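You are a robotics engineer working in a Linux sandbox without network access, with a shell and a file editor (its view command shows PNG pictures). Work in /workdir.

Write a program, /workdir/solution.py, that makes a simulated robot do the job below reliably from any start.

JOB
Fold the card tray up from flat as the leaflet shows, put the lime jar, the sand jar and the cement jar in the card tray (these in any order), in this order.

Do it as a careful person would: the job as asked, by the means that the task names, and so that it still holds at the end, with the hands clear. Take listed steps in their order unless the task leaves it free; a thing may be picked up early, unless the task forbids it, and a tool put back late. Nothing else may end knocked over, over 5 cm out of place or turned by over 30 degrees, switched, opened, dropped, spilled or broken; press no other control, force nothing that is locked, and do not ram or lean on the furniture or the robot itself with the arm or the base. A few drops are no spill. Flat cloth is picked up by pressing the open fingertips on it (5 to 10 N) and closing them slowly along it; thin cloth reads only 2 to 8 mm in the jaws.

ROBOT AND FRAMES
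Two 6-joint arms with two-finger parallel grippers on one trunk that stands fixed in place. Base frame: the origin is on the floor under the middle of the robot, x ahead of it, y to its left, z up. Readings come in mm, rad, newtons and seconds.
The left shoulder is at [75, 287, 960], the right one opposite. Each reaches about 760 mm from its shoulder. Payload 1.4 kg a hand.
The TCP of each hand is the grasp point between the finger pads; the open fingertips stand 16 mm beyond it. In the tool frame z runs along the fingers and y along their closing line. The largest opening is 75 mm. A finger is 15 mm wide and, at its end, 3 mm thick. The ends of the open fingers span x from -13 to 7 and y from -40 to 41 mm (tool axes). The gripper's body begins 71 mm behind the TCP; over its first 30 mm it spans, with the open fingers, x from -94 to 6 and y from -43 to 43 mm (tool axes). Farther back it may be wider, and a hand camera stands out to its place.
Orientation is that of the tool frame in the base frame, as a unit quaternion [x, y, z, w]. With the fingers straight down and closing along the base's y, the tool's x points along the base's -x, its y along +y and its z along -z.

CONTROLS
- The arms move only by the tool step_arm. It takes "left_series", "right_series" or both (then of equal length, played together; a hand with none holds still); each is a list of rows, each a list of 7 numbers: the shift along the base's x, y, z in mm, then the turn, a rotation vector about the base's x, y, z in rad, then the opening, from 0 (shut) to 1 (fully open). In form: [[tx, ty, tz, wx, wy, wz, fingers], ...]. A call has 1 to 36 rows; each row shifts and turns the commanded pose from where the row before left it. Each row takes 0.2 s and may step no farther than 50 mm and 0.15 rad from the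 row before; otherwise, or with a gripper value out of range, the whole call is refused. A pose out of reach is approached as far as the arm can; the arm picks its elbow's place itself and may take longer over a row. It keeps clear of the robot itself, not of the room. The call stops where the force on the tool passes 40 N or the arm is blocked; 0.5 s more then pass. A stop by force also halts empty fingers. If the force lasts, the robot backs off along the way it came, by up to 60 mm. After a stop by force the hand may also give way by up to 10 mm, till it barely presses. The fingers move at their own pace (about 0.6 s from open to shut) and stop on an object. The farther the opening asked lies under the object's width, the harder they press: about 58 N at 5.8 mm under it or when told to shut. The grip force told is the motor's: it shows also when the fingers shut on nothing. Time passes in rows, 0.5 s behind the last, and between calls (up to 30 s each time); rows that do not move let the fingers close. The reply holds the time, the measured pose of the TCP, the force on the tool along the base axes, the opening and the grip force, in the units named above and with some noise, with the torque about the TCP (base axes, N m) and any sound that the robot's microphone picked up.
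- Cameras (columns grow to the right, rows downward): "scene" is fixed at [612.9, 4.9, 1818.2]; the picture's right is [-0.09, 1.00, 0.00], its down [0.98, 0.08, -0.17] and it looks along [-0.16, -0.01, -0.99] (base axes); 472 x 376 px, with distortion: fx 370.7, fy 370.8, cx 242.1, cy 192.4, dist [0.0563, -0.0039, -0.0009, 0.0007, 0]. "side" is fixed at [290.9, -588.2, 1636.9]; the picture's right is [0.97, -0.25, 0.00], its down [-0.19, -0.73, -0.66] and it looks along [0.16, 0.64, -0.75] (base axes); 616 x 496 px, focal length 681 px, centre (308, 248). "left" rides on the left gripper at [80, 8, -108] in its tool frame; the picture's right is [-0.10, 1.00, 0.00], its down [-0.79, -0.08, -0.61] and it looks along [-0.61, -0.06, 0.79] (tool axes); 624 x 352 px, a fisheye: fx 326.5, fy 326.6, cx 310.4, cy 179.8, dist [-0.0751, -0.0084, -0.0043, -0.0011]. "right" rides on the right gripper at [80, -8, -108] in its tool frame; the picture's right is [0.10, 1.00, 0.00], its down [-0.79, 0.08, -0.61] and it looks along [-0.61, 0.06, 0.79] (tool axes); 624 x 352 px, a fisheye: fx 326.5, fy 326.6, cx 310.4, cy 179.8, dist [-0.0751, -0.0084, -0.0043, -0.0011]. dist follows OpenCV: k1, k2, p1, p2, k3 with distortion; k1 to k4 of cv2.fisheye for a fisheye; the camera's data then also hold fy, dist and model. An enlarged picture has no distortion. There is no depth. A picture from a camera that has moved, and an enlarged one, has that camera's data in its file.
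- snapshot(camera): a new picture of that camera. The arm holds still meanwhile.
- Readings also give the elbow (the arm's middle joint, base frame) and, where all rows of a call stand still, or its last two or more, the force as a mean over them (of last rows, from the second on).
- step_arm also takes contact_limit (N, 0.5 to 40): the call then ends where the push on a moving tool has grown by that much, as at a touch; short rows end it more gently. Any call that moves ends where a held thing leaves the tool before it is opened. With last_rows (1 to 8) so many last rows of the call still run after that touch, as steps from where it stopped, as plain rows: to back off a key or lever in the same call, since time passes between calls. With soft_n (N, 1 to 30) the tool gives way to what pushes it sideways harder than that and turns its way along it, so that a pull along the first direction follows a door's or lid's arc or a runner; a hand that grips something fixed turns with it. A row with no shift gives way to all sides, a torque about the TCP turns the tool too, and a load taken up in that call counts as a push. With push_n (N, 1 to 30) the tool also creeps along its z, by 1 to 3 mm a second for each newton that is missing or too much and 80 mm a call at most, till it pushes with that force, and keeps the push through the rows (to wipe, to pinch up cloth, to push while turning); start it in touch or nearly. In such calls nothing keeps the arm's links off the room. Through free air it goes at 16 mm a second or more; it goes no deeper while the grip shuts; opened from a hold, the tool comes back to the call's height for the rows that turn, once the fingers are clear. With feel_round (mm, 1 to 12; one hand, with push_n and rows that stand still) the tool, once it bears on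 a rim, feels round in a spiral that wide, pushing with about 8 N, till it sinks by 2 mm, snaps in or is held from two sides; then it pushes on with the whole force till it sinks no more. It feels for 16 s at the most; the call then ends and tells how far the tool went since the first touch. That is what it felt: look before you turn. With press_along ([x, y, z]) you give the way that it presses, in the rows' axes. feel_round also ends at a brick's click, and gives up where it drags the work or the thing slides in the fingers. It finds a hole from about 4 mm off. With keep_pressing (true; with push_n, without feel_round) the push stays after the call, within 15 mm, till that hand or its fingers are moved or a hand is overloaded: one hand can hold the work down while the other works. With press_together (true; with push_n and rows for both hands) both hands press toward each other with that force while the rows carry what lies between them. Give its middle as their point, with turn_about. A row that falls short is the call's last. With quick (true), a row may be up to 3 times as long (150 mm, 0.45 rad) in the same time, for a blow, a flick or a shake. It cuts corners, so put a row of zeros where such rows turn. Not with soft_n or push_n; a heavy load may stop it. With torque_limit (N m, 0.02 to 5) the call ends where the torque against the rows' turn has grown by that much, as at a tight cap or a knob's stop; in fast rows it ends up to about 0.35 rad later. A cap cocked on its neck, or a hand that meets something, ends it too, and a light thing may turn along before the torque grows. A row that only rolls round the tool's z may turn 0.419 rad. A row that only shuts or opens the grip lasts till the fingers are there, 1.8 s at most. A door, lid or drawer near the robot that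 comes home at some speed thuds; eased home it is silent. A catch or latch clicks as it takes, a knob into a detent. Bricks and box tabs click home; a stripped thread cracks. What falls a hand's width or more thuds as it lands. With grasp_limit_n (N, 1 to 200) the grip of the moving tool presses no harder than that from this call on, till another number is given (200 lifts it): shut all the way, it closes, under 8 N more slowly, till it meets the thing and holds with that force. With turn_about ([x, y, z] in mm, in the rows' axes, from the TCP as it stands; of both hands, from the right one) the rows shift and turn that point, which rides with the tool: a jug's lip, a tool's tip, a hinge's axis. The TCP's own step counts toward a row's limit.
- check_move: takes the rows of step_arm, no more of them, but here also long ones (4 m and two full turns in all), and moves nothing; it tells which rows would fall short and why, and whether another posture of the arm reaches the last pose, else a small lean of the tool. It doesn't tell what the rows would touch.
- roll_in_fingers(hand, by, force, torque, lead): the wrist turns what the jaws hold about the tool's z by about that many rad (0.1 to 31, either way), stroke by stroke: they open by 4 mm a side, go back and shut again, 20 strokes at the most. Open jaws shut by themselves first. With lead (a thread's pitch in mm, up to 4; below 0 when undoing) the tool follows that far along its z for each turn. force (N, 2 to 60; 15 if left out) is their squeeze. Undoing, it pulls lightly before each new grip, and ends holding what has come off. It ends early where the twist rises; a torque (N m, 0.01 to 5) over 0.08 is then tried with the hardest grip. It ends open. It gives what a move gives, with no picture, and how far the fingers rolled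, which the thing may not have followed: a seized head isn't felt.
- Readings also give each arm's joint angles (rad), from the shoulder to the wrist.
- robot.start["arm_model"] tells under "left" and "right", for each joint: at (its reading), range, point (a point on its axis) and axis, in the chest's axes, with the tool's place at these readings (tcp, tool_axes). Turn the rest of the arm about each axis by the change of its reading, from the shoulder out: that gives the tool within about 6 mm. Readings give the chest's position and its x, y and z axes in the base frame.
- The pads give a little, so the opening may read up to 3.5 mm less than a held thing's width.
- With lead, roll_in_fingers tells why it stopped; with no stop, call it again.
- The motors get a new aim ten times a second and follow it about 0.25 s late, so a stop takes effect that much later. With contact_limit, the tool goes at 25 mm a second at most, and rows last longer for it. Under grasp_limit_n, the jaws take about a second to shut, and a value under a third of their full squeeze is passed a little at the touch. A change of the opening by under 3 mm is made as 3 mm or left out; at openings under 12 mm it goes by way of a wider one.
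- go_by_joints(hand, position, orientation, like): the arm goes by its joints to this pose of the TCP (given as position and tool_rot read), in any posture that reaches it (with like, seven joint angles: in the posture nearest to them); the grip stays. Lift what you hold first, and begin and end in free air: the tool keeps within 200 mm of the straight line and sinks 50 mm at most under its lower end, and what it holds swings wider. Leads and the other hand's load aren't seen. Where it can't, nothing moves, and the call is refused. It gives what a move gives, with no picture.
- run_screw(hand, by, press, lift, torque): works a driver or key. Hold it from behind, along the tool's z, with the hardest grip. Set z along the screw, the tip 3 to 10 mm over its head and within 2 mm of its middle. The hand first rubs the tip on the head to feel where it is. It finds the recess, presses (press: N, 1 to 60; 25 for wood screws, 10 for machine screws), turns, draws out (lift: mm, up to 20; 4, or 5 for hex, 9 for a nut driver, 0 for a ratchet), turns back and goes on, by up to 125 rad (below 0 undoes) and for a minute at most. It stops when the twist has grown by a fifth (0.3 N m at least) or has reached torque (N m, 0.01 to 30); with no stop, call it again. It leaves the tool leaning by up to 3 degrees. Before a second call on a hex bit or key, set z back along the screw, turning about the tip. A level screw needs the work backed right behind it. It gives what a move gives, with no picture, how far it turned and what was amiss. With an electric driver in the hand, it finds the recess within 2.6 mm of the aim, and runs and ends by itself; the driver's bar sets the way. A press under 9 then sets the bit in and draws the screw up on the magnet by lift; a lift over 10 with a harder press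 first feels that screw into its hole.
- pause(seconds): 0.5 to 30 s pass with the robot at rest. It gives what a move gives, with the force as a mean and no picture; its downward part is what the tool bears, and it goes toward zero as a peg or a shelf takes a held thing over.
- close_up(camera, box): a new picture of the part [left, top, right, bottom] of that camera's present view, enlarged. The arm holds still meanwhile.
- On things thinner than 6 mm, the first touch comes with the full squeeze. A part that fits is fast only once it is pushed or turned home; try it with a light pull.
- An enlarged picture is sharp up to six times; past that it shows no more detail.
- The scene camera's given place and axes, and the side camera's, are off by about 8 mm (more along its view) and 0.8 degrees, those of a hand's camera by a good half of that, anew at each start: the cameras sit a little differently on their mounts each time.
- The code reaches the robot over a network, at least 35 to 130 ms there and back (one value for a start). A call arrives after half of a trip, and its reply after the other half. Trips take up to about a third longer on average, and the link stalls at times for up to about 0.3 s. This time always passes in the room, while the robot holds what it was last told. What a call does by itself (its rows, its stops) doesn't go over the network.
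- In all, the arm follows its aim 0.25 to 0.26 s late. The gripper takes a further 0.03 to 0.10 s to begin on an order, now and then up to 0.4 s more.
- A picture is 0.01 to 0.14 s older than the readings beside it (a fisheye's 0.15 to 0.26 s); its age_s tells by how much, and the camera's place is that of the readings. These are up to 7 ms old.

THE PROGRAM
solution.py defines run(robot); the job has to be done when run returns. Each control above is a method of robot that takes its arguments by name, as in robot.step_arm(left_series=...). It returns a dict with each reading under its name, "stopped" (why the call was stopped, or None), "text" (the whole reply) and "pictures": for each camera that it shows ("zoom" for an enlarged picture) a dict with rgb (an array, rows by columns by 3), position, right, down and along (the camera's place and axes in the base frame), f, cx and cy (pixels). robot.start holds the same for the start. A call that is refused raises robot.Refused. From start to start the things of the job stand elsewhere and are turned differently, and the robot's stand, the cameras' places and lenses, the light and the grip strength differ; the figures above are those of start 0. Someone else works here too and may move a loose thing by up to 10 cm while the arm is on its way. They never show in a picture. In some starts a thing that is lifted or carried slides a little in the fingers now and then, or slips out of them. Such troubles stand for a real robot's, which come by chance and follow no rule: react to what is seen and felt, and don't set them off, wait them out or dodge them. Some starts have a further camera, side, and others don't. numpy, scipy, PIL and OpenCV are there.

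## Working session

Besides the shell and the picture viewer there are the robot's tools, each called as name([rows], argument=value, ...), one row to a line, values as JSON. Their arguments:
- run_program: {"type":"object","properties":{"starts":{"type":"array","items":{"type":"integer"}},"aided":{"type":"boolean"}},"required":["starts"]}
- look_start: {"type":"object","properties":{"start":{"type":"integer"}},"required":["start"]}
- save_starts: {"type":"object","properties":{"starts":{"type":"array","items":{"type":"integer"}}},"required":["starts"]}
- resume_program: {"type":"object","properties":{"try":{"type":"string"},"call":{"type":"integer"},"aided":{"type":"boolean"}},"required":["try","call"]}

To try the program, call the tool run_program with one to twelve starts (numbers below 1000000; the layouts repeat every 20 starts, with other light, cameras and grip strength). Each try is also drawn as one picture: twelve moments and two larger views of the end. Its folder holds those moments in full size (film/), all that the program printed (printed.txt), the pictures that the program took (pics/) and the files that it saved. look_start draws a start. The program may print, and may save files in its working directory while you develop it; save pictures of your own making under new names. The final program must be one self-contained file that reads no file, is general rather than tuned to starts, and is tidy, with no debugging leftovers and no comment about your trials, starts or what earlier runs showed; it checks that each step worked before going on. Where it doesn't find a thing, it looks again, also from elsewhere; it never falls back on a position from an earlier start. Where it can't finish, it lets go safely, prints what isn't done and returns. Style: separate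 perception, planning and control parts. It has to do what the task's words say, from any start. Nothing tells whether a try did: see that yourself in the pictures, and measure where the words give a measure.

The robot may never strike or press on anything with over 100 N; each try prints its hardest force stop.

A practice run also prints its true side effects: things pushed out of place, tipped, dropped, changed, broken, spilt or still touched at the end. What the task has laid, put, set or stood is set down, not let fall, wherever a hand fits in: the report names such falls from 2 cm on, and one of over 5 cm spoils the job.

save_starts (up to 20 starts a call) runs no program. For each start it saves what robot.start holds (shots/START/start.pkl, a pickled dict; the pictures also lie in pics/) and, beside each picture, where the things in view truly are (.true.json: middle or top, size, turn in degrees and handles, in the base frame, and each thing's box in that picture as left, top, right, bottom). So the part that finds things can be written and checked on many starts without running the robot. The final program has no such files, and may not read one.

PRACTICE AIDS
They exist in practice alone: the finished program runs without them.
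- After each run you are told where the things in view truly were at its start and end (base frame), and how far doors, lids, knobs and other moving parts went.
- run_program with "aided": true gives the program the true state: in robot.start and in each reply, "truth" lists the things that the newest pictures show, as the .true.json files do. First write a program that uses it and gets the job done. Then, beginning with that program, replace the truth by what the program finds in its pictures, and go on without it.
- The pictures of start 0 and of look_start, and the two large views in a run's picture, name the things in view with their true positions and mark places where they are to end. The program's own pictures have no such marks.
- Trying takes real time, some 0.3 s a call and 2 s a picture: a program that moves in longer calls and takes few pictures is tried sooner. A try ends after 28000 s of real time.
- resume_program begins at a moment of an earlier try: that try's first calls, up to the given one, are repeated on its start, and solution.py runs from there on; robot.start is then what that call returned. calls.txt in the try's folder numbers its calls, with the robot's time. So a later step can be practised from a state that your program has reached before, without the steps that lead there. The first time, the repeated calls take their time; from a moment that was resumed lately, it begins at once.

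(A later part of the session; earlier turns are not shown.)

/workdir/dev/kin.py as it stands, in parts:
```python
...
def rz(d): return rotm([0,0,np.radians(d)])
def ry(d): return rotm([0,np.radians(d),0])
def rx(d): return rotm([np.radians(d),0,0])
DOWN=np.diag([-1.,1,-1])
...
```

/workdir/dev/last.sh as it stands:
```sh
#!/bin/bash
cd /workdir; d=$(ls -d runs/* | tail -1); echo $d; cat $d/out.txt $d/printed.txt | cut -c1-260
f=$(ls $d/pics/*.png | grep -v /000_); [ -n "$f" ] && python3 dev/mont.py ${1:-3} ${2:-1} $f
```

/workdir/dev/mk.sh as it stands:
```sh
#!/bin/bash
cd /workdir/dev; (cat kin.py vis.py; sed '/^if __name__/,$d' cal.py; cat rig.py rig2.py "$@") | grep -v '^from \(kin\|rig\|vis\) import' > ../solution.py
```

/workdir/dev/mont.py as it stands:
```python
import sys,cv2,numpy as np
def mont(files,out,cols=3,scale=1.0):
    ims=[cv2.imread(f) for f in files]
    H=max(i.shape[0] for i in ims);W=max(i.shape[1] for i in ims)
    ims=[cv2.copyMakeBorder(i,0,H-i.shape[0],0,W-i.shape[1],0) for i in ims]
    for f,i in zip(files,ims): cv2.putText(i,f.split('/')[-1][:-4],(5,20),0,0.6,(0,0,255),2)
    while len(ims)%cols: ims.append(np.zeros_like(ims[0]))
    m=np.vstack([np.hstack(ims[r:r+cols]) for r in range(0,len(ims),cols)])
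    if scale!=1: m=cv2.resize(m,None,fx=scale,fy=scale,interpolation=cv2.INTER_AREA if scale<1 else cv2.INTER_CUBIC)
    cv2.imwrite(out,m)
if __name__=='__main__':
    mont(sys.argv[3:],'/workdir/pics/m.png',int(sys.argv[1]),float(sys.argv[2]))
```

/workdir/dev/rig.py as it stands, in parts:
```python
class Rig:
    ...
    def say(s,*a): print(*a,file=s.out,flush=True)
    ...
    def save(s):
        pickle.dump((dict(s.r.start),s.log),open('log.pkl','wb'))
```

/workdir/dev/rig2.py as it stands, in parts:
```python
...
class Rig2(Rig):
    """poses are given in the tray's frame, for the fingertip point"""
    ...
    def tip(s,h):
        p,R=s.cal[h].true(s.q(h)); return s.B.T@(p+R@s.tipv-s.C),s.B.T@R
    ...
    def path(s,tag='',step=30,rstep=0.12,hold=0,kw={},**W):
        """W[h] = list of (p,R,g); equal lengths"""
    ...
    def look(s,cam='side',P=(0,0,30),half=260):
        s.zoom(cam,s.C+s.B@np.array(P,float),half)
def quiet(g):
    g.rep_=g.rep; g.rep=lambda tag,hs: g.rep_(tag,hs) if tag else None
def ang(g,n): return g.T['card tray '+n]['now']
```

```bash
cd /workdir; dev/last.sh 1 1
```

```text
runs/010_start8
4 hold  r [ -2.  -66.    1.5] d[-2.  -6.  -3.5] Fs[ -0.6  -1.7 -10.7] F[  1.3   1.4 -13.6] w0 | tray [0, 1, 1] yaw 0 tilt 0  
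== closed x
7 touch  l [128.8  72.1   0.9] d[1.8 2.1 0.9] Fs[-0.  -0.4 -2.7] F[-2.6  0.6 -3.1] w0 | tray [0, 1, 1] yaw 0 tilt 0  
10 in  l [118.9  73.6   0.4] d[-5.5  3.6  0.4] Fs[-6.2 -0.4 -0.9] F[-6.8 -1.2 -3.6] w0 | tray [-3, 0, 1] yaw 1 tilt 0  
11 up0  l [103.4  74.6   2.8] d[-21.    4.6   2.8] Fs[-4.2 -1.  -1.1] F[-3.9 -0.7 -1.1] w0 | tray [-12, -1, 1] yaw 6 tilt 0  
12 up1  l [97.8 72.3  2.1] d[-26.6   2.3   2.1] Fs[-3.3 -0.7 -0.2] F[-1.8 -1.8  0.1] w0 | tray [-16, -1, 1] yaw 8 tilt 0  
13 up2  l [97.5 71.4  2.8] d[-26.9   1.4   2.8] Fs[-3.2 -0.5  0.8] F[-2.8 -0.9  0.4] w0 | tray [-17, -1, 1] yaw 8 tilt 0  
14 up3  l [80.6 71.4  8.6] d[-43.8   1.4   8.6] Fs[-0.9 -0.7 -0.5] F[-2.4 -0.6 -0.6] w0 | tray [-17, -1, 1] yaw 8 tilt 0  
15 up4  l [73.6 69.2  9.4] d[-50.8  -0.8   9.4] Fs[ 0.  -0.2  0.6] F[ 0.4 -0.8  0.5] w0 | tray [-17, -1, 1] yaw 8 tilt 0  
== closed x lean
19 touch  l [129.7  71.2   3.1] d[2.7 1.2 3.1] Fs[-0.4 -0.3 -3.5] F[-5.1  0.7 -3.7] w0 | tray [-17, -1, 1] yaw 8 tilt 0  
22 in  l [90.4 71.4  6.3] d[-34.    1.4   6.3] Fs[-2.4 -0.3 -2. ] F[ 1.7 -0.6 -3.9] w0 | tray [-17, -2, 1] yaw 9 tilt 0  
23 up0  l [79.6 71.6  8.9] d[-44.8   1.6   8.9] Fs[-0.5 -0.2 -0.3] F[ 7.4 -1.4 -1.6] w0 | tray [-17, -2, 1] yaw 9 tilt 0  
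24 up1  l [78.9 71.6 11.2] d[-45.5   1.6  11.2] Fs[-0.2 -0.2  0.2] F[ 2.6 -0.9 -0.3] w0 | tray [-17, -2, 1] yaw 9 tilt 0  
== closed y
28 touch  l [127.4  67.9   1.2] d[ 0.4 -2.1  1.2] Fs[-0.   0.3 -2.8] F[ 2.2 -0.3 -2.5] w0 | tray [-17, -2, 1] yaw 9 tilt 0  
31 in  l [96.2 70.9  1.3] d[-28.2   0.9   1.3] Fs[-3.5  0.4 -2.1] F[-2.7 -0.5 -3.1] w0 | tray [-17, -2, 1] yaw 9 tilt 0  
32 up0  l [95.9 71.7  1.5] d[-28.5   1.7   1.5] Fs[-3.3  0.3 -0.7] F[ 0.3 -0.2 -2.3] w0 | tray [-17, -2, 1] yaw 9 tilt 0  
33 up1  l [96.5 71.5  2.3] d[-27.9   1.5   2.3] Fs[-3.2  0.3  0.4] F[-4.4  0.2 -1. ] w0 | tray [-17, -2, 1] yaw 9 tilt 0  
34 up2  l [96.1 71.6  2.4] d[-28.3   1.6   2.4] Fs[-3.1  0.2  1.3] F[-3.1 -0.5  0.1] w0 | tray [-17, -2, 1] yaw 9 tilt 0  
35 up3  l [79.7 75.7 10.6] d[-44.7   5.7  10.6] Fs[-0.9 -0.1 -0.5] F[-0.8 -0.5 -0.3] w0 | tray [-18, -2, 1] yaw 9 tilt 0  
== pad
39 touch  l [124.8  69.8   0.6] d[-2.2 -0.2  0.6] Fs[ 0.6  0.1 -3. ] F[-1.7  0.2 -3.6] w75 | tray [-18, -2, 1] yaw 9 tilt 0  
42 in  l [108.8  70.1  -0.3] d[-15.6   0.1  -0.3] Fs[-4.8  0.5 -1.9] F[-5.2  0.9 -3.9] w75 | tray [-18, -2, 1] yaw 9 tilt 0  
43 up0  l [95.2 73.5  0.5] d[-29.2   3.5   0.5] Fs[-3.   0.3 -2.3] F[-1.4 -0.5 -3. ] w75 | tray [-18, -2, 1] yaw 9 tilt 0  
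44 up1  l [95.2 73.1  0.6] d[-29.2   3.1   0.6] Fs[-2.8  0.4 -1.3] F[-1.5  0.4 -2.2] w75 | tray [-18, -2, 1] yaw 9 tilt 0  
45 up2  l [95.2 73.1  0.6] d[-29.2   3.1   0.6] Fs[-2.7  0.3 -0.4] F[-2.4 -0.4 -1.4] w75 | tray [-18, -2, 1] yaw 9 tilt 0  
46 up3  l [95.6 74.2  1.1] d[-28.8   4.2   1.1] Fs[-2.6  0.3  0.5] F[-0.8 -0.3 -1.2] w75 | tray [-18, -2, 1] yaw 9 tilt 0  
47 up4  l [96.  73.7  1.9] d[-28.4   3.7   1.9] Fs[-2.5  0.2  1.4] F[-3.7 -0.1  1.4] w75 | tray [-18, -2, 1] yaw 9 tilt 0  
48 up5  l [96.  73.9  2. ] d[-28.4   3.9   2. ] Fs[-2.2  0.2  2.3] F[-1.5  0.7  0.7] w75 | tray [-18, -2, 1] yaw 9 tilt 0  
```

```bash
cd /workdir/dev; cat > e7.py <<'E'
def run(robot):
    g=Rig2(robot,'start8'); quiet(g)
    RR=rx(45)@DOWN
    g.path('',left=([40,160,130],DOWN,0),right=([-30,-200,160],RR,0))
    g.path('',right=([0,-20,12],RR,0))
    g.path('',right=([0,-20,5],RR,0,[0,0,-2]),hold=2)
    g.path('hold',right=([0,-20,5],RR,0,[0,0,-15]),hold=2)
    V=[('closed x',rx(-15)@DOWN,0,[6,0,16]),
       ('closed x lean',rx(-15)@ry(12)@DOWN,0,[6,0,16]),
       ('closed y',ry(10)@rz(-90)@DOWN,0,[-1,-3,16])]
    for name,R,w,tv in V:
        g.say('==',name)
        g.tipv=np.array([-1.,0,16]); g.tg['left']=g.tip('left')
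        g.path('',left=([120,40,60],R,w),hold=2)
        g.tipv=np.array(tv,float); g.tg['left']=g.tip('left'); v=-22
        g.path('',left=([129,v,12],R,w),hold=1)
        g.path('touch',left=([127,v,0],R,w,[0,0,-2]),hold=2)
        def H(f): return (g.tg['right'][0],RR,0,[f*.5,0,-15])
        g.tg['right']=(np.array([0,-20,5])+RR@(g.tipv-[-1,0,16]),RR)
        for f in (2,4,7): g.path('in' if f==7 else '',left=([124.4,v,0],R,w,[-f,0,-1.5]),right=H(f),hold=1)
        g.look()
        ok=True
        for fz in (0,1,2,3,4,5,6):
            g.path(f'up{fz}',left=([124.4,v,0],R,w,[-7,0,fz]),hold=1)
            p=g.tip('left')[0]
            if p[2]>ang(g,'back wall')+9: ok=False; break
            if ang(g,'back wall')>15: break
        if ok: break
        g.path('',left=([110,v,40],R,w),right=H(0),hold=1)
    g.look()
    g.save()
E
./mk.sh e7.py; python3 dry.py 8
```

```text
   IK short left 28 [10.6 95.6  2.  88.  71.7  5.8] [129. -22.  12.]
   IK short left 211 [ 10.7 118.    2.   88.   71.4   5.7] [127. -22.   0.]
   IK short left 210 [ 10.8 118.    2.   88.   71.4   5.7] [124.4 -22.    0. ]
   IK short left 210 [ 10.8 118.    2.   88.   71.4   5.7] [124.4 -22.    0. ]
   IK short left 210 [ 10.8 118.    2.   88.   71.4   5.7] [124.4 -22.    0. ]
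   IK short left 210 [ 10.8 118.    2.   88.   71.4   5.7] [124.4 -22.    0. ]
   IK short left 210 [ 10.8 118.    2.   88.   71.4   5.7] [124.4 -22.    0. ]
   IK short left 210 [ 10.8 118.    2.   88.   71.4   5.7] [124.4 -22.    0. ]
   IK short left 210 [ 10.8 118.    2.   88.   71.4   5.7] [124.4 -22.    0. ]
   IK short left 210 [ 10.8 118.    2.   88.   71.4   5.7] [124.4 -22.    0. ]
   IK short left 210 [ 10.8 118.    2.   88.   71.4   5.7] [124.4 -22.    0. ]
   IK short left 210 [ 10.8 118.    2.   88.   71.4   5.7] [124.4 -22.    0. ]
```

run_program(starts=[8], aided=true)

```text
start 8: the program ran to its end; ended at 48 s after 43 calls; force stops 1, the hardest at 40 N; side effects: keep box is still touched; keep box back is still touched; picture: runs/011_start8/film.png
truly, at the start (base frame, mm): card tray middle [365.0, 180.0, 741.0], turned -90.0 degrees; lime jar middle [323.0, -140.0, 777.0], turned -90.0 degrees; card tray inside top [369.0, 180.0, 743.0], turned -90.0 degrees; sand jar middle [405.0, -140.0, 777.0], turned -90.0 degrees; cement jar middle [487.0, -140.0, 777.0], turned -90.0 degrees; jar tray middle [405.0, -140.0, 745.0], turned -90.0 degrees; card tray front wall middle [269.0, 180.0, 741.0], turned to 0.0 degrees (shut 90.0, open 0.0); card tray right inner wall middle [365.0, -22.0, 741.0], turned to 0.0 degrees (shut 90.0, open 0.0); card tray right front ear middle [271.0, 45.0, 741.0], turned to 0.0 degrees (shut 90.0, open 0.0); card tray right wall top middle [365.0, 10.0, 741.0], turned to 0.0 degrees (shut 90.0, open 0.0); card tray right outer wall middle [365.0, 42.0, 741.0], turned to 0.0 degrees (shut 90.0, open 0.0); card tray back wall middle [461.0, 180.0, 741.0], turned to 0.0 degrees (shut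 90.0, open 0.0); card tray left front ear middle [271.0, 315.0, 741.0], turned to 0.0 degrees (shut 90.0, open 0.0); card tray left outer wall middle [365.0, 318.0, 741.0], turned to 0.0 degrees (shut 90.0, open 0.0); card tray right back ear middle [459.0, 45.0, 741.0], turned to 0.0 degrees (shut 90.0, open 0.0); card tray left wall top middle [365.0, 350.0, 741.0], turned to 0.0 degrees (shut 90.0, open 0.0)
truly, at the end (base frame, mm): card tray middle [348.0, 183.0, 741.0], turned -89.0 degrees; lime jar middle [323.0, -140.0, 777.0], turned -90.0 degrees; card tray inside top [352.0, 183.0, 743.0], turned -89.0 degrees; sand jar middle [405.0, -140.0, 777.0], turned -90.0 degrees; cement jar middle [487.0, -140.0, 777.0], turned -90.0 degrees; card tray back wall middle [444.0, 184.0, 742.0], turned to 0.0 degrees (shut 90.0, open 0.0); card tray right outer wall middle [350.0, 45.0, 742.0], turned to 0.0 degrees (shut 90.0, open 0.0); card tray front wall middle [253.0, 182.0, 742.0], turned to 0.0 degrees (shut 90.0, open 0.0); card tray right back ear middle [444.0, 49.0, 742.0], turned to 0.4 degrees (shut 90.0, open 0.0); card tray right wall top middle [350.0, 13.0, 742.0], turned to -0.0 degrees (shut 90.0, open 0.0); card tray right front ear middle [255.0, 47.0, 742.0], turned to 0.0 degrees (shut 90.0, open 0.0); card tray left back ear middle [441.0, 319.0, 742.0], turned to 0.4 degrees (shut 90.0, open 0.0); card tray right inner wall middle [351.0, -19.0, 742.0], turned to -0.0 degrees (shut 90.0, open 0.0); card tray left outer wall middle [347.0, 320.0, 741.0], turned to 0.0 degrees (shut 90.0, open 0.0); card tray left front ear middle [252.0, 317.0, 742.0], turned to 0.0 degrees (shut 90.0, open 0.0); card tray left wall top middle [346.0,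 353.0, 742.0], turned to 0.0 degrees (shut 90.0, open 0.0)
truly, parts that move: card tray front wall turns from 90 (shut) to 0 (open) degrees: 0 at the start, 0 to 0 on the way, 0 at the end; card tray right inner wall turns from 90 (shut) to 0 (open) degrees: 0 at the start, 0 to 0 on the way, -0 at the end; card tray right front ear turns from 90 (shut) to 0 (open) degrees: 0 at the start, 0 to 0 on the way, 0 at the end; card tray right wall top turns from 90 (shut) to 0 (open) degrees: 0 at the start, 0 to 0 on the way, -0 at the end; card tray right outer wall turns from 90 (shut) to 0 (open) degrees: 0 at the start, 0 to 0 on the way, 0 at the end; card tray back wall turns from 90 (shut) to 0 (open) degrees: 0 at the start, 0 to 3.7 on the way, 0 at the end; card tray left front ear turns from 90 (shut) to 0 (open) degrees: 0 at the start, 0 to 0 on the way, 0 at the end; card tray left outer wall turns from 90 (shut) to 0 (open) degrees: 0 at the start, 0 to 0 on the way, 0 at the end
```

```bash
cd /workdir; dev/last.sh 2 0.7
```

```text
runs/011_start8
4 hold  r [ -3.7 -27.1  -0.7] d[-3.7 -7.1 -5.7] Fs[ -1.1  -5.3 -11.2] F[  0.3   0.8 -17.2] w0 | tray [0, 1, 1] yaw 0 tilt 0  
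== closed x
7 touch  l [128.4 -19.6   1.4] d[1.4 2.4 1.4] Fs[-0.  -0.5 -2.8] F[-2.1  0.7 -2.9] w0 | tray [0, 1, 1] yaw 0 tilt 0  
10 in  l [122.  -21.2   0.7] d[-2.4  0.8  0.7] Fs[-7.8  0.5  0.2] F[-5.  -0.4 -1.9] w0 r [ -6.4 -28.3   0. ] d[ 0.6 -8.3 -5. ] Fs[  2.6  -4.3 -12.5] F[  4.8   2.6 -17.9] w0 | tray [0, 1, 1] yaw 0 tilt 0  
12 up0  l [121.9 -21.    1. ] d[-2.5  1.   1. ] Fs[-7.6  0.3  1.3] F[-5.4 -1.5 -1.3] w0 | tray [0, 1, 1] yaw 0 tilt 0  
13 up1  l [121.9 -21.1   1. ] d[-2.5  0.9  1. ] Fs[-7.6  0.3  2.2] F[-4.6 -1.7  0. ] w0 | tray [0, 1, 1] yaw 0 tilt 0  
14 up2  l [122.5 -21.6   2. ] d[-1.9  0.4  2. ] Fs[-7.4  0.2  2.9] F[-6.2 -1.2  0.9] w0 | tray [0, 1, 1] yaw 0 tilt 0 B=1 
15 up3  l [122.4 -21.6   2.9] d[-2.   0.4  2.9] Fs[-7.4  0.1  3.8] F[-6.5 -0.8  1.1] w0 | tray [0, 1, 1] yaw 0 tilt 0 B=1 
16 up4  l [122.3 -22.8   4.6] d[-2.1 -0.8  4.6] Fs[-7.2  0.2  4.1] F[-5.8 -0.7  1.7] w0 | tray [0, 1, 1] yaw 0 tilt 0 B=1 
17 up5  l [121.8 -22.    6.9] d[-2.6  0.   6.9] Fs[-7.2 -0.   4.3] F[-8.  -0.7  1.7] w0 | tray [0, 1, 1] yaw 0 tilt 0 B=4 
18 up6  l [ 77.8 -27.5  20.3] d[-46.6  -5.5  20.3] Fs[-0.9 -0.9 -1.2] F[-0.7  0.1 -0.4] w0 | tray [0, 1, 1] yaw 0 tilt 0 B=1 
== closed x lean
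   IK short left 28 [10.6 95.6  2.  88.  71.7  5.8] [129. -22.  12.]
   IK short left 211 [ 10.7 118.    2.   88.   71.4   5.7] [127. -22.   0.]
22 touch  l [132.  -19.9   6.7] d[0. 0. 0.] Fs[0. 0. 0.] F[ 5.4 -0.8  0.1] w0 | tray [1, 1, 1] yaw 0 tilt 0 rbe=0 lbe=0 stopped in row 2 (left hand): the force on the tool passed its limit at 40 N (the readings are from after the stop); the commanded pose is n
25 in  l [ 89.  -19.7   9.2] d[-35.4   2.3   9.2] Fs[-3.4 -0.8 -2.9] F[-3.8  0.3 -0.8] w0 r [ 14.8 -23.    5.5] d[21.8 -3.   0.5] Fs[  0.5  -5.2 -10.9] F[3.1 0.9 0.2] w0 | tray [-1, 2, 1] yaw 0 tilt 0 rbe=0 lbe=0 
27 up0  l [ 87.9 -21.3  10.4] d[-36.5   0.7  10.4] Fs[-3.1 -0.6 -1.5] F[ 5.3 -0.5  0.1] w0 | tray [-1, 2, 1] yaw 0 tilt 0 rbe=0 
== closed y
31 touch  l [130.9 -23.    2.8] d[ 3.9 -1.   2.8] Fs[-0.3  0.3 -3.2] F[-0.6  0.6 -1.4] w0 | tray [-7, 2, 1] yaw 0 tilt 0  
34 in  l [106.7 -18.1   3.3] d[0. 0. 0.] Fs[0. 0. 0.] F[-2.6 -2.1 -1.2] w0 r [  6.  -27.2   2.7] d[0. 0. 0.] Fs[0. 0. 0.] F[ 6.4  3.4 -1.1] w0 | tray [-16, 3, 1] yaw 0 tilt 0   left hand out of reach, approached as far as the arm can: row 2 (row 2: the arm wou
36 up0  l [106.7 -18.1   3.3] d[0. 0. 0.] Fs[0. 0. 0.] F[-6.2 -0.6  0.7] w0 | tray [-16, 3, 1] yaw 1 tilt 0   left hand out of reach, approached as far as the arm can: row 1 (row 1: the arm would meet the other arm; short by 14.0 mm and 0.052 rad)
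37 up1  l [106.7 -18.1   3.3] d[0. 0. 0.] Fs[0. 0. 0.] F[-5.2  0.2 -0.1] w0 | tray [-16, 3, 1] yaw 1 tilt 0   left hand out of reach, approached as far as the arm can: row 1 (row 1: the arm would meet the other arm; short by 14.0 mm and 0.052 rad)
38 up2  l [106.7 -18.1   3.3] d[0. 0. 0.] Fs[0. 0. 0.] F[-5.4 -1.1 -0.9] w0 | tray [-17, 3, 1] yaw 1 tilt 0   left hand out of reach, approached as far as the arm can: row 1 (row 1: the arm would meet the other arm; short by 13.0 mm and 0.052 rad)
39 up3  l [106.7 -18.1   3.3] d[0. 0. 0.] Fs[0. 0. 0.] F[-5.  -0.4 -0.8] w0 | tray [-17, 3, 1] yaw 1 tilt 0   left hand out of reach, approached as far as the arm can: row 1 (row 1: the arm would meet the other arm; short by 10.0 mm and 0.035 rad)
40 up4  l [106.1 -17.8   2.9] d[0. 0. 0.] Fs[0. 0. 0.] F[-4.9 -0.8 -0.9] w0 | tray [-17, 3, 1] yaw 1 tilt 0   left hand out of reach, approached as far as the arm can: row 1 (row 1: the arm would meet the other arm; short by 10.0 mm and 0.035 rad)
41 up5  l [105.6 -17.7   3.1] d[0. 0. 0.] Fs[0. 0. 0.] F[-5.2 -0.7 -0.1] w0 | tray [-17, 3, 1] yaw 1 tilt 0   left hand out of reach, approached as far as the arm can: row 1 (row 1: the arm would meet the other arm; short by 9.0 mm and 0.035 rad)
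42 up6  l [105.6 -17.7   3.1] d[0. 0. 0.] Fs[0. 0. 0.] F[-5.5 -1.4 -0.9] w0 | tray [-17, 3, 1] yaw 1 tilt 0   left hand out of reach, approached as far as the arm can: row 1 (row 1: the arm would meet the other arm; short by 10.0 mm and 0.035 rad)
```

```bash
cd /workdir; ls; ls dev runs; wc -l dev/*.py; cat dev/mk.sh dev/last.sh; cat dev/kin.py dev/rig.py dev/rig2.py
```

```text
dev
pics
runs
shots
solution.py
start0
tab.py
dev:
cal.py
dry.py
e1.py
e2.py
e3.py
e4.py
e5.py
e6.py
e7.py
kin.py
last.sh
lib0.py
mk.sh
mont.py
rect.py
rig.py
rig2.py
t1.py
t2.py
t3.py
t4.py
t5.py
t6.py
vis.py
x_start0.pkl
x_start8.pkl

runs:
002_start0
003_start0
004_start0
005_start0
005_start8
006_start0
007_start8
008_start8
009_start8
010_start8
011_start8
   49 dev/cal.py
   23 dev/dry.py
   37 dev/e1.py
   29 dev/e2.py
   31 dev/e3.py
   15 dev/e4.py
   15 dev/e5.py
   16 dev/e6.py
   31 dev/e7.py
   49 dev/kin.py
   47 dev/lib0.py
   12 dev/mont.py
   22 dev/rect.py
   39 dev/rig.py
   72 dev/rig2.py
   19 dev/t1.py
   17 dev/t2.py
   38 dev/t3.py
   34 dev/t4.py
   12 dev/t5.py
   17 dev/t6.py
   92 dev/vis.py
  716 total
#!/bin/bash
cd /workdir/dev; (cat kin.py vis.py; sed '/^if __name__/,$d' cal.py; cat rig.py rig2.py "$@") | grep -v '^from \(kin\|rig\|vis\) import' > ../solution.py
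#!/bin/bash
cd /workdir; d=$(ls -d runs/* | tail -1); echo $d; cat $d/out.txt $d/printed.txt | cut -c1-260
f=$(ls $d/pics/*.png | grep -v /000_); [ -n "$f" ] && python3 dev/mont.py ${1:-3} ${2:-1} $f
import numpy as np, cv2, time, pickle, json
from scipy.spatial.transform import Rotation as Rot
from scipy.optimize import least_squares
np.set_printoptions(precision=1,suppress=True,linewidth=200)
def rotm(v): return cv2.Rodrigues(np.asarray(v,float).reshape(3,1))[0]
def rv(R): return Rot.from_matrix(R).as_rotvec()
def rz(d): return rotm([0,0,np.radians(d)])
def ry(d): return rotm([0,np.radians(d),0])
def rx(d): return rotm([np.radians(d),0,0])
DOWN=np.diag([-1.,1,-1])
def frame(z,x):
    z=np.array(z,float); z/=np.linalg.norm(z); x=np.array(x,float); x-=z*(x@z); x/=np.linalg.norm(x)
    return np.c_[x,np.cross(z,x),z]
JI=[0,1,3,4,5,6]
class Kin:
    def __init__(s,start,h):
        m=start['arm_model'][h]; C=np.array(start['chest axes'],float).T; o=np.array(start['chest position'],float)
        s.q0=np.array(m['at'])[JI]; s.lim=np.array(m['range'])[JI]
        s.pt=np.array(m['point'])[JI]@C.T+o; s.ax=np.array(m['axis'])[JI]@C.T; s.ax/=np.linalg.norm(s.ax,axis=1)[:,None]
        s.p0=C@m['tcp']+o; u,_,vt=np.linalg.svd(C@np.array(m['tool_axes']).T); s.R0=u@vt
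    def chain(s,q):
        R=np.eye(3); t=np.zeros(3); P=[];A=[];L=[]
        for i in range(6):
            P.append(R@s.pt[i]+t); A.append(R@s.ax[i])
            Ri=rotm(s.ax[i]*(q[i]-s.q0[i])); t=t+R@(s.pt[i]-Ri@s.pt[i]); R=R@Ri; L.append((R,t))
        return R@s.p0+t,R@s.R0,np.array(P),np.array(A),L
    def fk(s,q): return s.chain(q)[:2]
    def ik(s,p,R,q):
        q=np.array(q,float)
        for it in range(60):
            pp,RR,P,A,_=s.chain(q); e=np.r_[p-pp,200*cv2.Rodrigues(R@RR.T)[0].ravel()]
            if np.linalg.norm(e)<0.02: break
            J=np.r_[np.cross(A,pp-P).T,200*A.T]
            d=np.linalg.solve(J.T@J+25*np.eye(6),J.T@e); d*=min(1,0.4/np.abs(d).max())
            q=np.clip(q+d,s.lim[:,0],s.lim[:,1])
        return q,np.linalg.norm(e)
def project(c,P):
    d=(np.asarray(P,float)-c['position'])@np.array([c['right'],c['down'],c['along']]).T
    return proj_cam(c,d)
def proj_cam(c,d):
    if c.get('model')=='fisheye':
        r=np.hypot(d[...,0],d[...,1])+1e-9; t=np.arctan2(r,d[...,2]); k=c['dist']; t2=t*t
        s=t*(1+t2*(k[0]+t2*(k[1]+t2*(k[2]+t2*k[3]))))/r; x=d[...,0]*s; y=d[...,1]*s
    else:
        x=d[...,0]/d[...,2]; y=d[...,1]/d[...,2]
        if c.get('model')=='radial':
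            k1,k2,p1,p2,k3=c['dist']; r2=x*x+y*y; s=1+r2*(k1+r2*(k2+r2*k3))
            x,y=x*s+2*p1*x*y+p2*(r2+2*x*x),y*s+p1*(r2+2*y*y)+2*p2*x*y
    return np.stack([c['cx']+c['f']*x,c['cy']+c.get('fy',c['f'])*y],-1)
class Rig:
    def __init__(s,robot):
        s.r=robot; s.last=dict(robot.start); s.n=0
        s.cmd={h:s.pose(h) for h in('left','right')}
        s.g={h:min(1,s.last[h+'_width']/75) for h in('left','right')}
        s.log=[]; s.out=open('out.txt','w')
        s.kin={h:Kin(robot.start,h) for h in('left','right')}
    def say(s,*a): print(*a,file=s.out,flush=True)
    def q(s,h): return np.array(s.last[h+'_joint angles'])[JI]
    def pose(s,h): return np.array(s.last[h+'_position'],float),Rot.from_quat(s.last[h+'_tool_rot']).as_matrix()
    def call(s,name,**k):
        r=getattr(s.r,name)(**k); s.n+=1
        s.last.update(r); s.log.append((name,k,dict(r)))
        return r
    def show(s,tag,hs=('left','right')):
        for h in hs:
            p,R=s.pose(h); c,Rc=s.cmd[h]
            s.say(s.n,tag,h,'t',s.last['t'],'p',p,'err',p-c,'rerr',np.degrees(rv(R@Rc.T)),'F',s.last[h+'_ft_force'],'w',s.last[h+'_width'],s.last['stopped'] or '')
    def go(s,step=40,rstep=0.12,hold=0,kw={},**tg):
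        n=1
        for h,(p,R,g) in tg.items():
            c,Rc=s.cmd[h]
            n=max(n,int(np.ceil(np.linalg.norm(np.array(p)-c)/step)),int(np.ceil(np.linalg.norm(rv(R@Rc.T))/rstep)))
        rows={}
        for h,(p,R,g) in tg.items():
            c,Rc=s.cmd[h]
            rows[h+'_series']=[[*map(float,(np.array(p)-c)/n),*map(float,rv(R@Rc.T)/n),g]]*n+[[0,0,0,0,0,0,g]]*hold
            s.cmd[h]=(np.array(p,float),R); s.g[h]=g
        for i in range(0,n+hold,36):
            r=s.call('step_arm',**{k:v[i:i+36] for k,v in rows.items()},**kw)
            if r['stopped']: break
        return r
    def zoom(s,cam,P,half):
        c=s.r.start['pictures'][cam]
        u,v=project(c,P); k=half*c['f']/((np.array(P)-c['position'])@c['along'])
        H,W=c['rgb'].shape[:2]
        return s.call('close_up',camera=cam,box=[int(max(0,u-k)),int(max(0,v-k*.8)),int(min(W,u+k)),int(min(H,v+k*.8))])
    def save(s):
        pickle.dump((dict(s.r.start),s.log),open('log.pkl','wb'))
SHORT={'front wall':'F','back wall':'B','right front ear':'rfe','right back ear':'rbe','left front ear':'lfe','left back ear':'lbe','right outer wall':'ro','right wall top':'rt','right inner wall':'ri','left outer wall':'lo','left wall top':'lt','left inner wall':'li'}
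KP=np.array([80,80,80,10,10,10.]); FLEX=np.array([.1,.1,.2,.4,.4,.1])
class Rig2(Rig):
    """poses are given in the tray's frame, for the fingertip point"""
    def __init__(s,robot,x):
        super().__init__(robot)
        X=pickle.load(open(f'/workdir/dev/x_{x}.pkl','rb'))
        s.cal={h:Cal(s.kin[h],h,X[h]) for h in X}
        s.short=-1; s.T={}; s.absorb(robot.start); s.anchor(); s.tipv=np.array([-1.,0,16])
        s.qc={h:s.q(h) for h in X}
        s.tg={h:s.tip(h) for h in X}; s.F={h:np.zeros(3) for h in X}
    def absorb(s,r):
        for t in r.get('truth',[]): s.T[t['name']]=t
        s.seen={t['name'] for t in r.get('truth',[])}
    def anchor(s):
        t=s.T['card tray']; s.B=rz(t['yaw']+90); s.C=np.r_[t['centre'][:2],740.]
    def call(s,name,**k):
        r=super().call(name,**k); s.absorb(r); return r
    def tip(s,h):
        p,R=s.cal[h].true(s.q(h)); return s.B.T@(p+R@s.tipv-s.C),s.B.T@R
    def nominal(s,h,p,R,F=np.zeros(3)):
        Rw=s.B@R; pw=s.C+s.B@np.array(p,float)-Rw@s.tipv
        pn,Rn,q,e=s.cal[h].solve(pw,Rw,s.qc[h]); s.qc[h]=q
        if e>1 and s.short!=s.n: s.short=s.n; s.say('   IK short',h,round(e),np.degrees(q),p)
        if np.any(F):
            pp,RR,P,A,_=s.kin[h].chain(q); tau=np.cross(A,pp+RR@s.tipv-P)@(s.B@F)/1000
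            pn,Rn=s.kin[h].fk(q+tau/KP+np.radians(FLEX)*tau)
        return pn,Rn
    def spring(s,h):
        q=s.q(h); pp,RR,P,A,_=s.kin[h].chain(q); pm,Rm=s.pose(h)
        dq=np.linalg.solve(np.r_[np.cross(A,pp-P).T,A.T],np.r_[s.cmd[h][0]-pm,rv(s.cmd[h][1]@Rm.T)])
        J=np.cross(A,pp+RR@s.tipv-P)/1000; w=1/np.array([.5,.5,.5,.12,.12,.08])
        return s.B.T@np.linalg.lstsq(J*w[:,None],KP*dq*w,rcond=None)[0]
    def state(s):
        t=s.T['card tray']; d=s.B.T@(np.array(t['centre'])-s.C)
        return f"tray{'' if 'card tray' in s.seen else '?'} {d.round().astype(int).tolist()} yaw {t['yaw']+90:.0f} tilt {t['tilt']} "+' '.join(f"{b}={s.T['card tray '+a]['now']:.0f}{'' if 'card tray '+a in s.seen else '?'}" for a,b in SHORT.items() if 'card tray '+a in s.T and abs(s.T['card tray '+a]['now'])>=0.5)
    def rep(s,tag,hs):
        o=''
        for h in hs:
            p,R=s.tip(h); o+=f" {h[0]} {p} d{p-s.tg[h][0]} Fs{s.spring(h)} F{-s.B.T@s.last[h+'_ft_force']} w{s.last[h+'_width']:.0f}"
        txt=s.last['text']; snd=[l for l in txt.split('\n') if 'sound' in l or 'hear' in l or 'click' in l or 'short' in l]
        s.say(s.n,tag,o,'|',s.state(),s.last['stopped'] or '',*snd)
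    def path(s,tag='',step=30,rstep=0.12,hold=0,kw={},**W):
        """W[h] = list of (p,R,g); equal lengths"""
        W={h:(w if isinstance(w,list) else [w]) for h,w in W.items()}
        rows={h:[] for h in W}
        for i in range(len(next(iter(W.values())))):
            n=1
            for h,w in W.items():
                p,R,g=w[i][:3]; c,Rc=s.tg[h][:2]; F=np.array(w[i][3] if len(w[i])>3 else [0,0,0.])
                n=max(n,int(np.ceil(np.linalg.norm(F-s.F[h])/2.5)),int(np.ceil(np.linalg.norm(np.array(p)-c)/step)),int(np.ceil(np.linalg.norm(rv(R@Rc.T))/rstep)))
            for h,w in W.items():
                p,R,g=w[i][:3]; F=np.array(w[i][3] if len(w[i])>3 else [0,0,0.]); c,Rc=s.tg[h][:2]; p=np.array(p,float); d=rv(R@Rc.T)
                for j in range(1,n+1):
                    pn,Rn=s.nominal(h,c+(p-c)*j/n,rotm(d*j/n)@Rc,s.F[h]+(F-s.F[h])*j/n)
                    dp=pn-s.cmd[h][0]; dr=rv(Rn@s.cmd[h][1].T)
                    dp*=min(1,49/(np.linalg.norm(dp)+1e-9)); dr*=min(1,.149/(np.linalg.norm(dr)+1e-9))
                    rows[h].append([*map(float,dp),*map(float,dr),float(g)]); s.cmd[h]=(s.cmd[h][0]+dp,rotm(dr)@s.cmd[h][1])
                s.tg[h]=(p,R); s.g[h]=g; s.F[h]=F
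        for h in W: rows[h]+=[[0,0,0,0,0,0,float(s.g[h])]]*hold
        N=len(next(iter(rows.values())))
        for i in range(0,N,36):
            r=s.call('step_arm',**{h+'_series':v[i:i+36] for h,v in rows.items()},**kw)
            if r['stopped'] or 'out of reach' in r['text']:
                for h in W: s.cmd[h]=s.pose(h); s.tg[h]=s.tip(h); s.qc[h]=s.q(h); s.F[h]=np.zeros(3)
                break
        s.rep(tag,list(W)); return r
    def look(s,cam='side',P=(0,0,30),half=260):
        s.zoom(cam,s.C+s.B@np.array(P,float),half)
def quiet(g):
    g.rep_=g.rep; g.rep=lambda tag,hs: g.rep_(tag,hs) if tag else None
def ang(g,n): return g.T['card tray '+n]['now']
```

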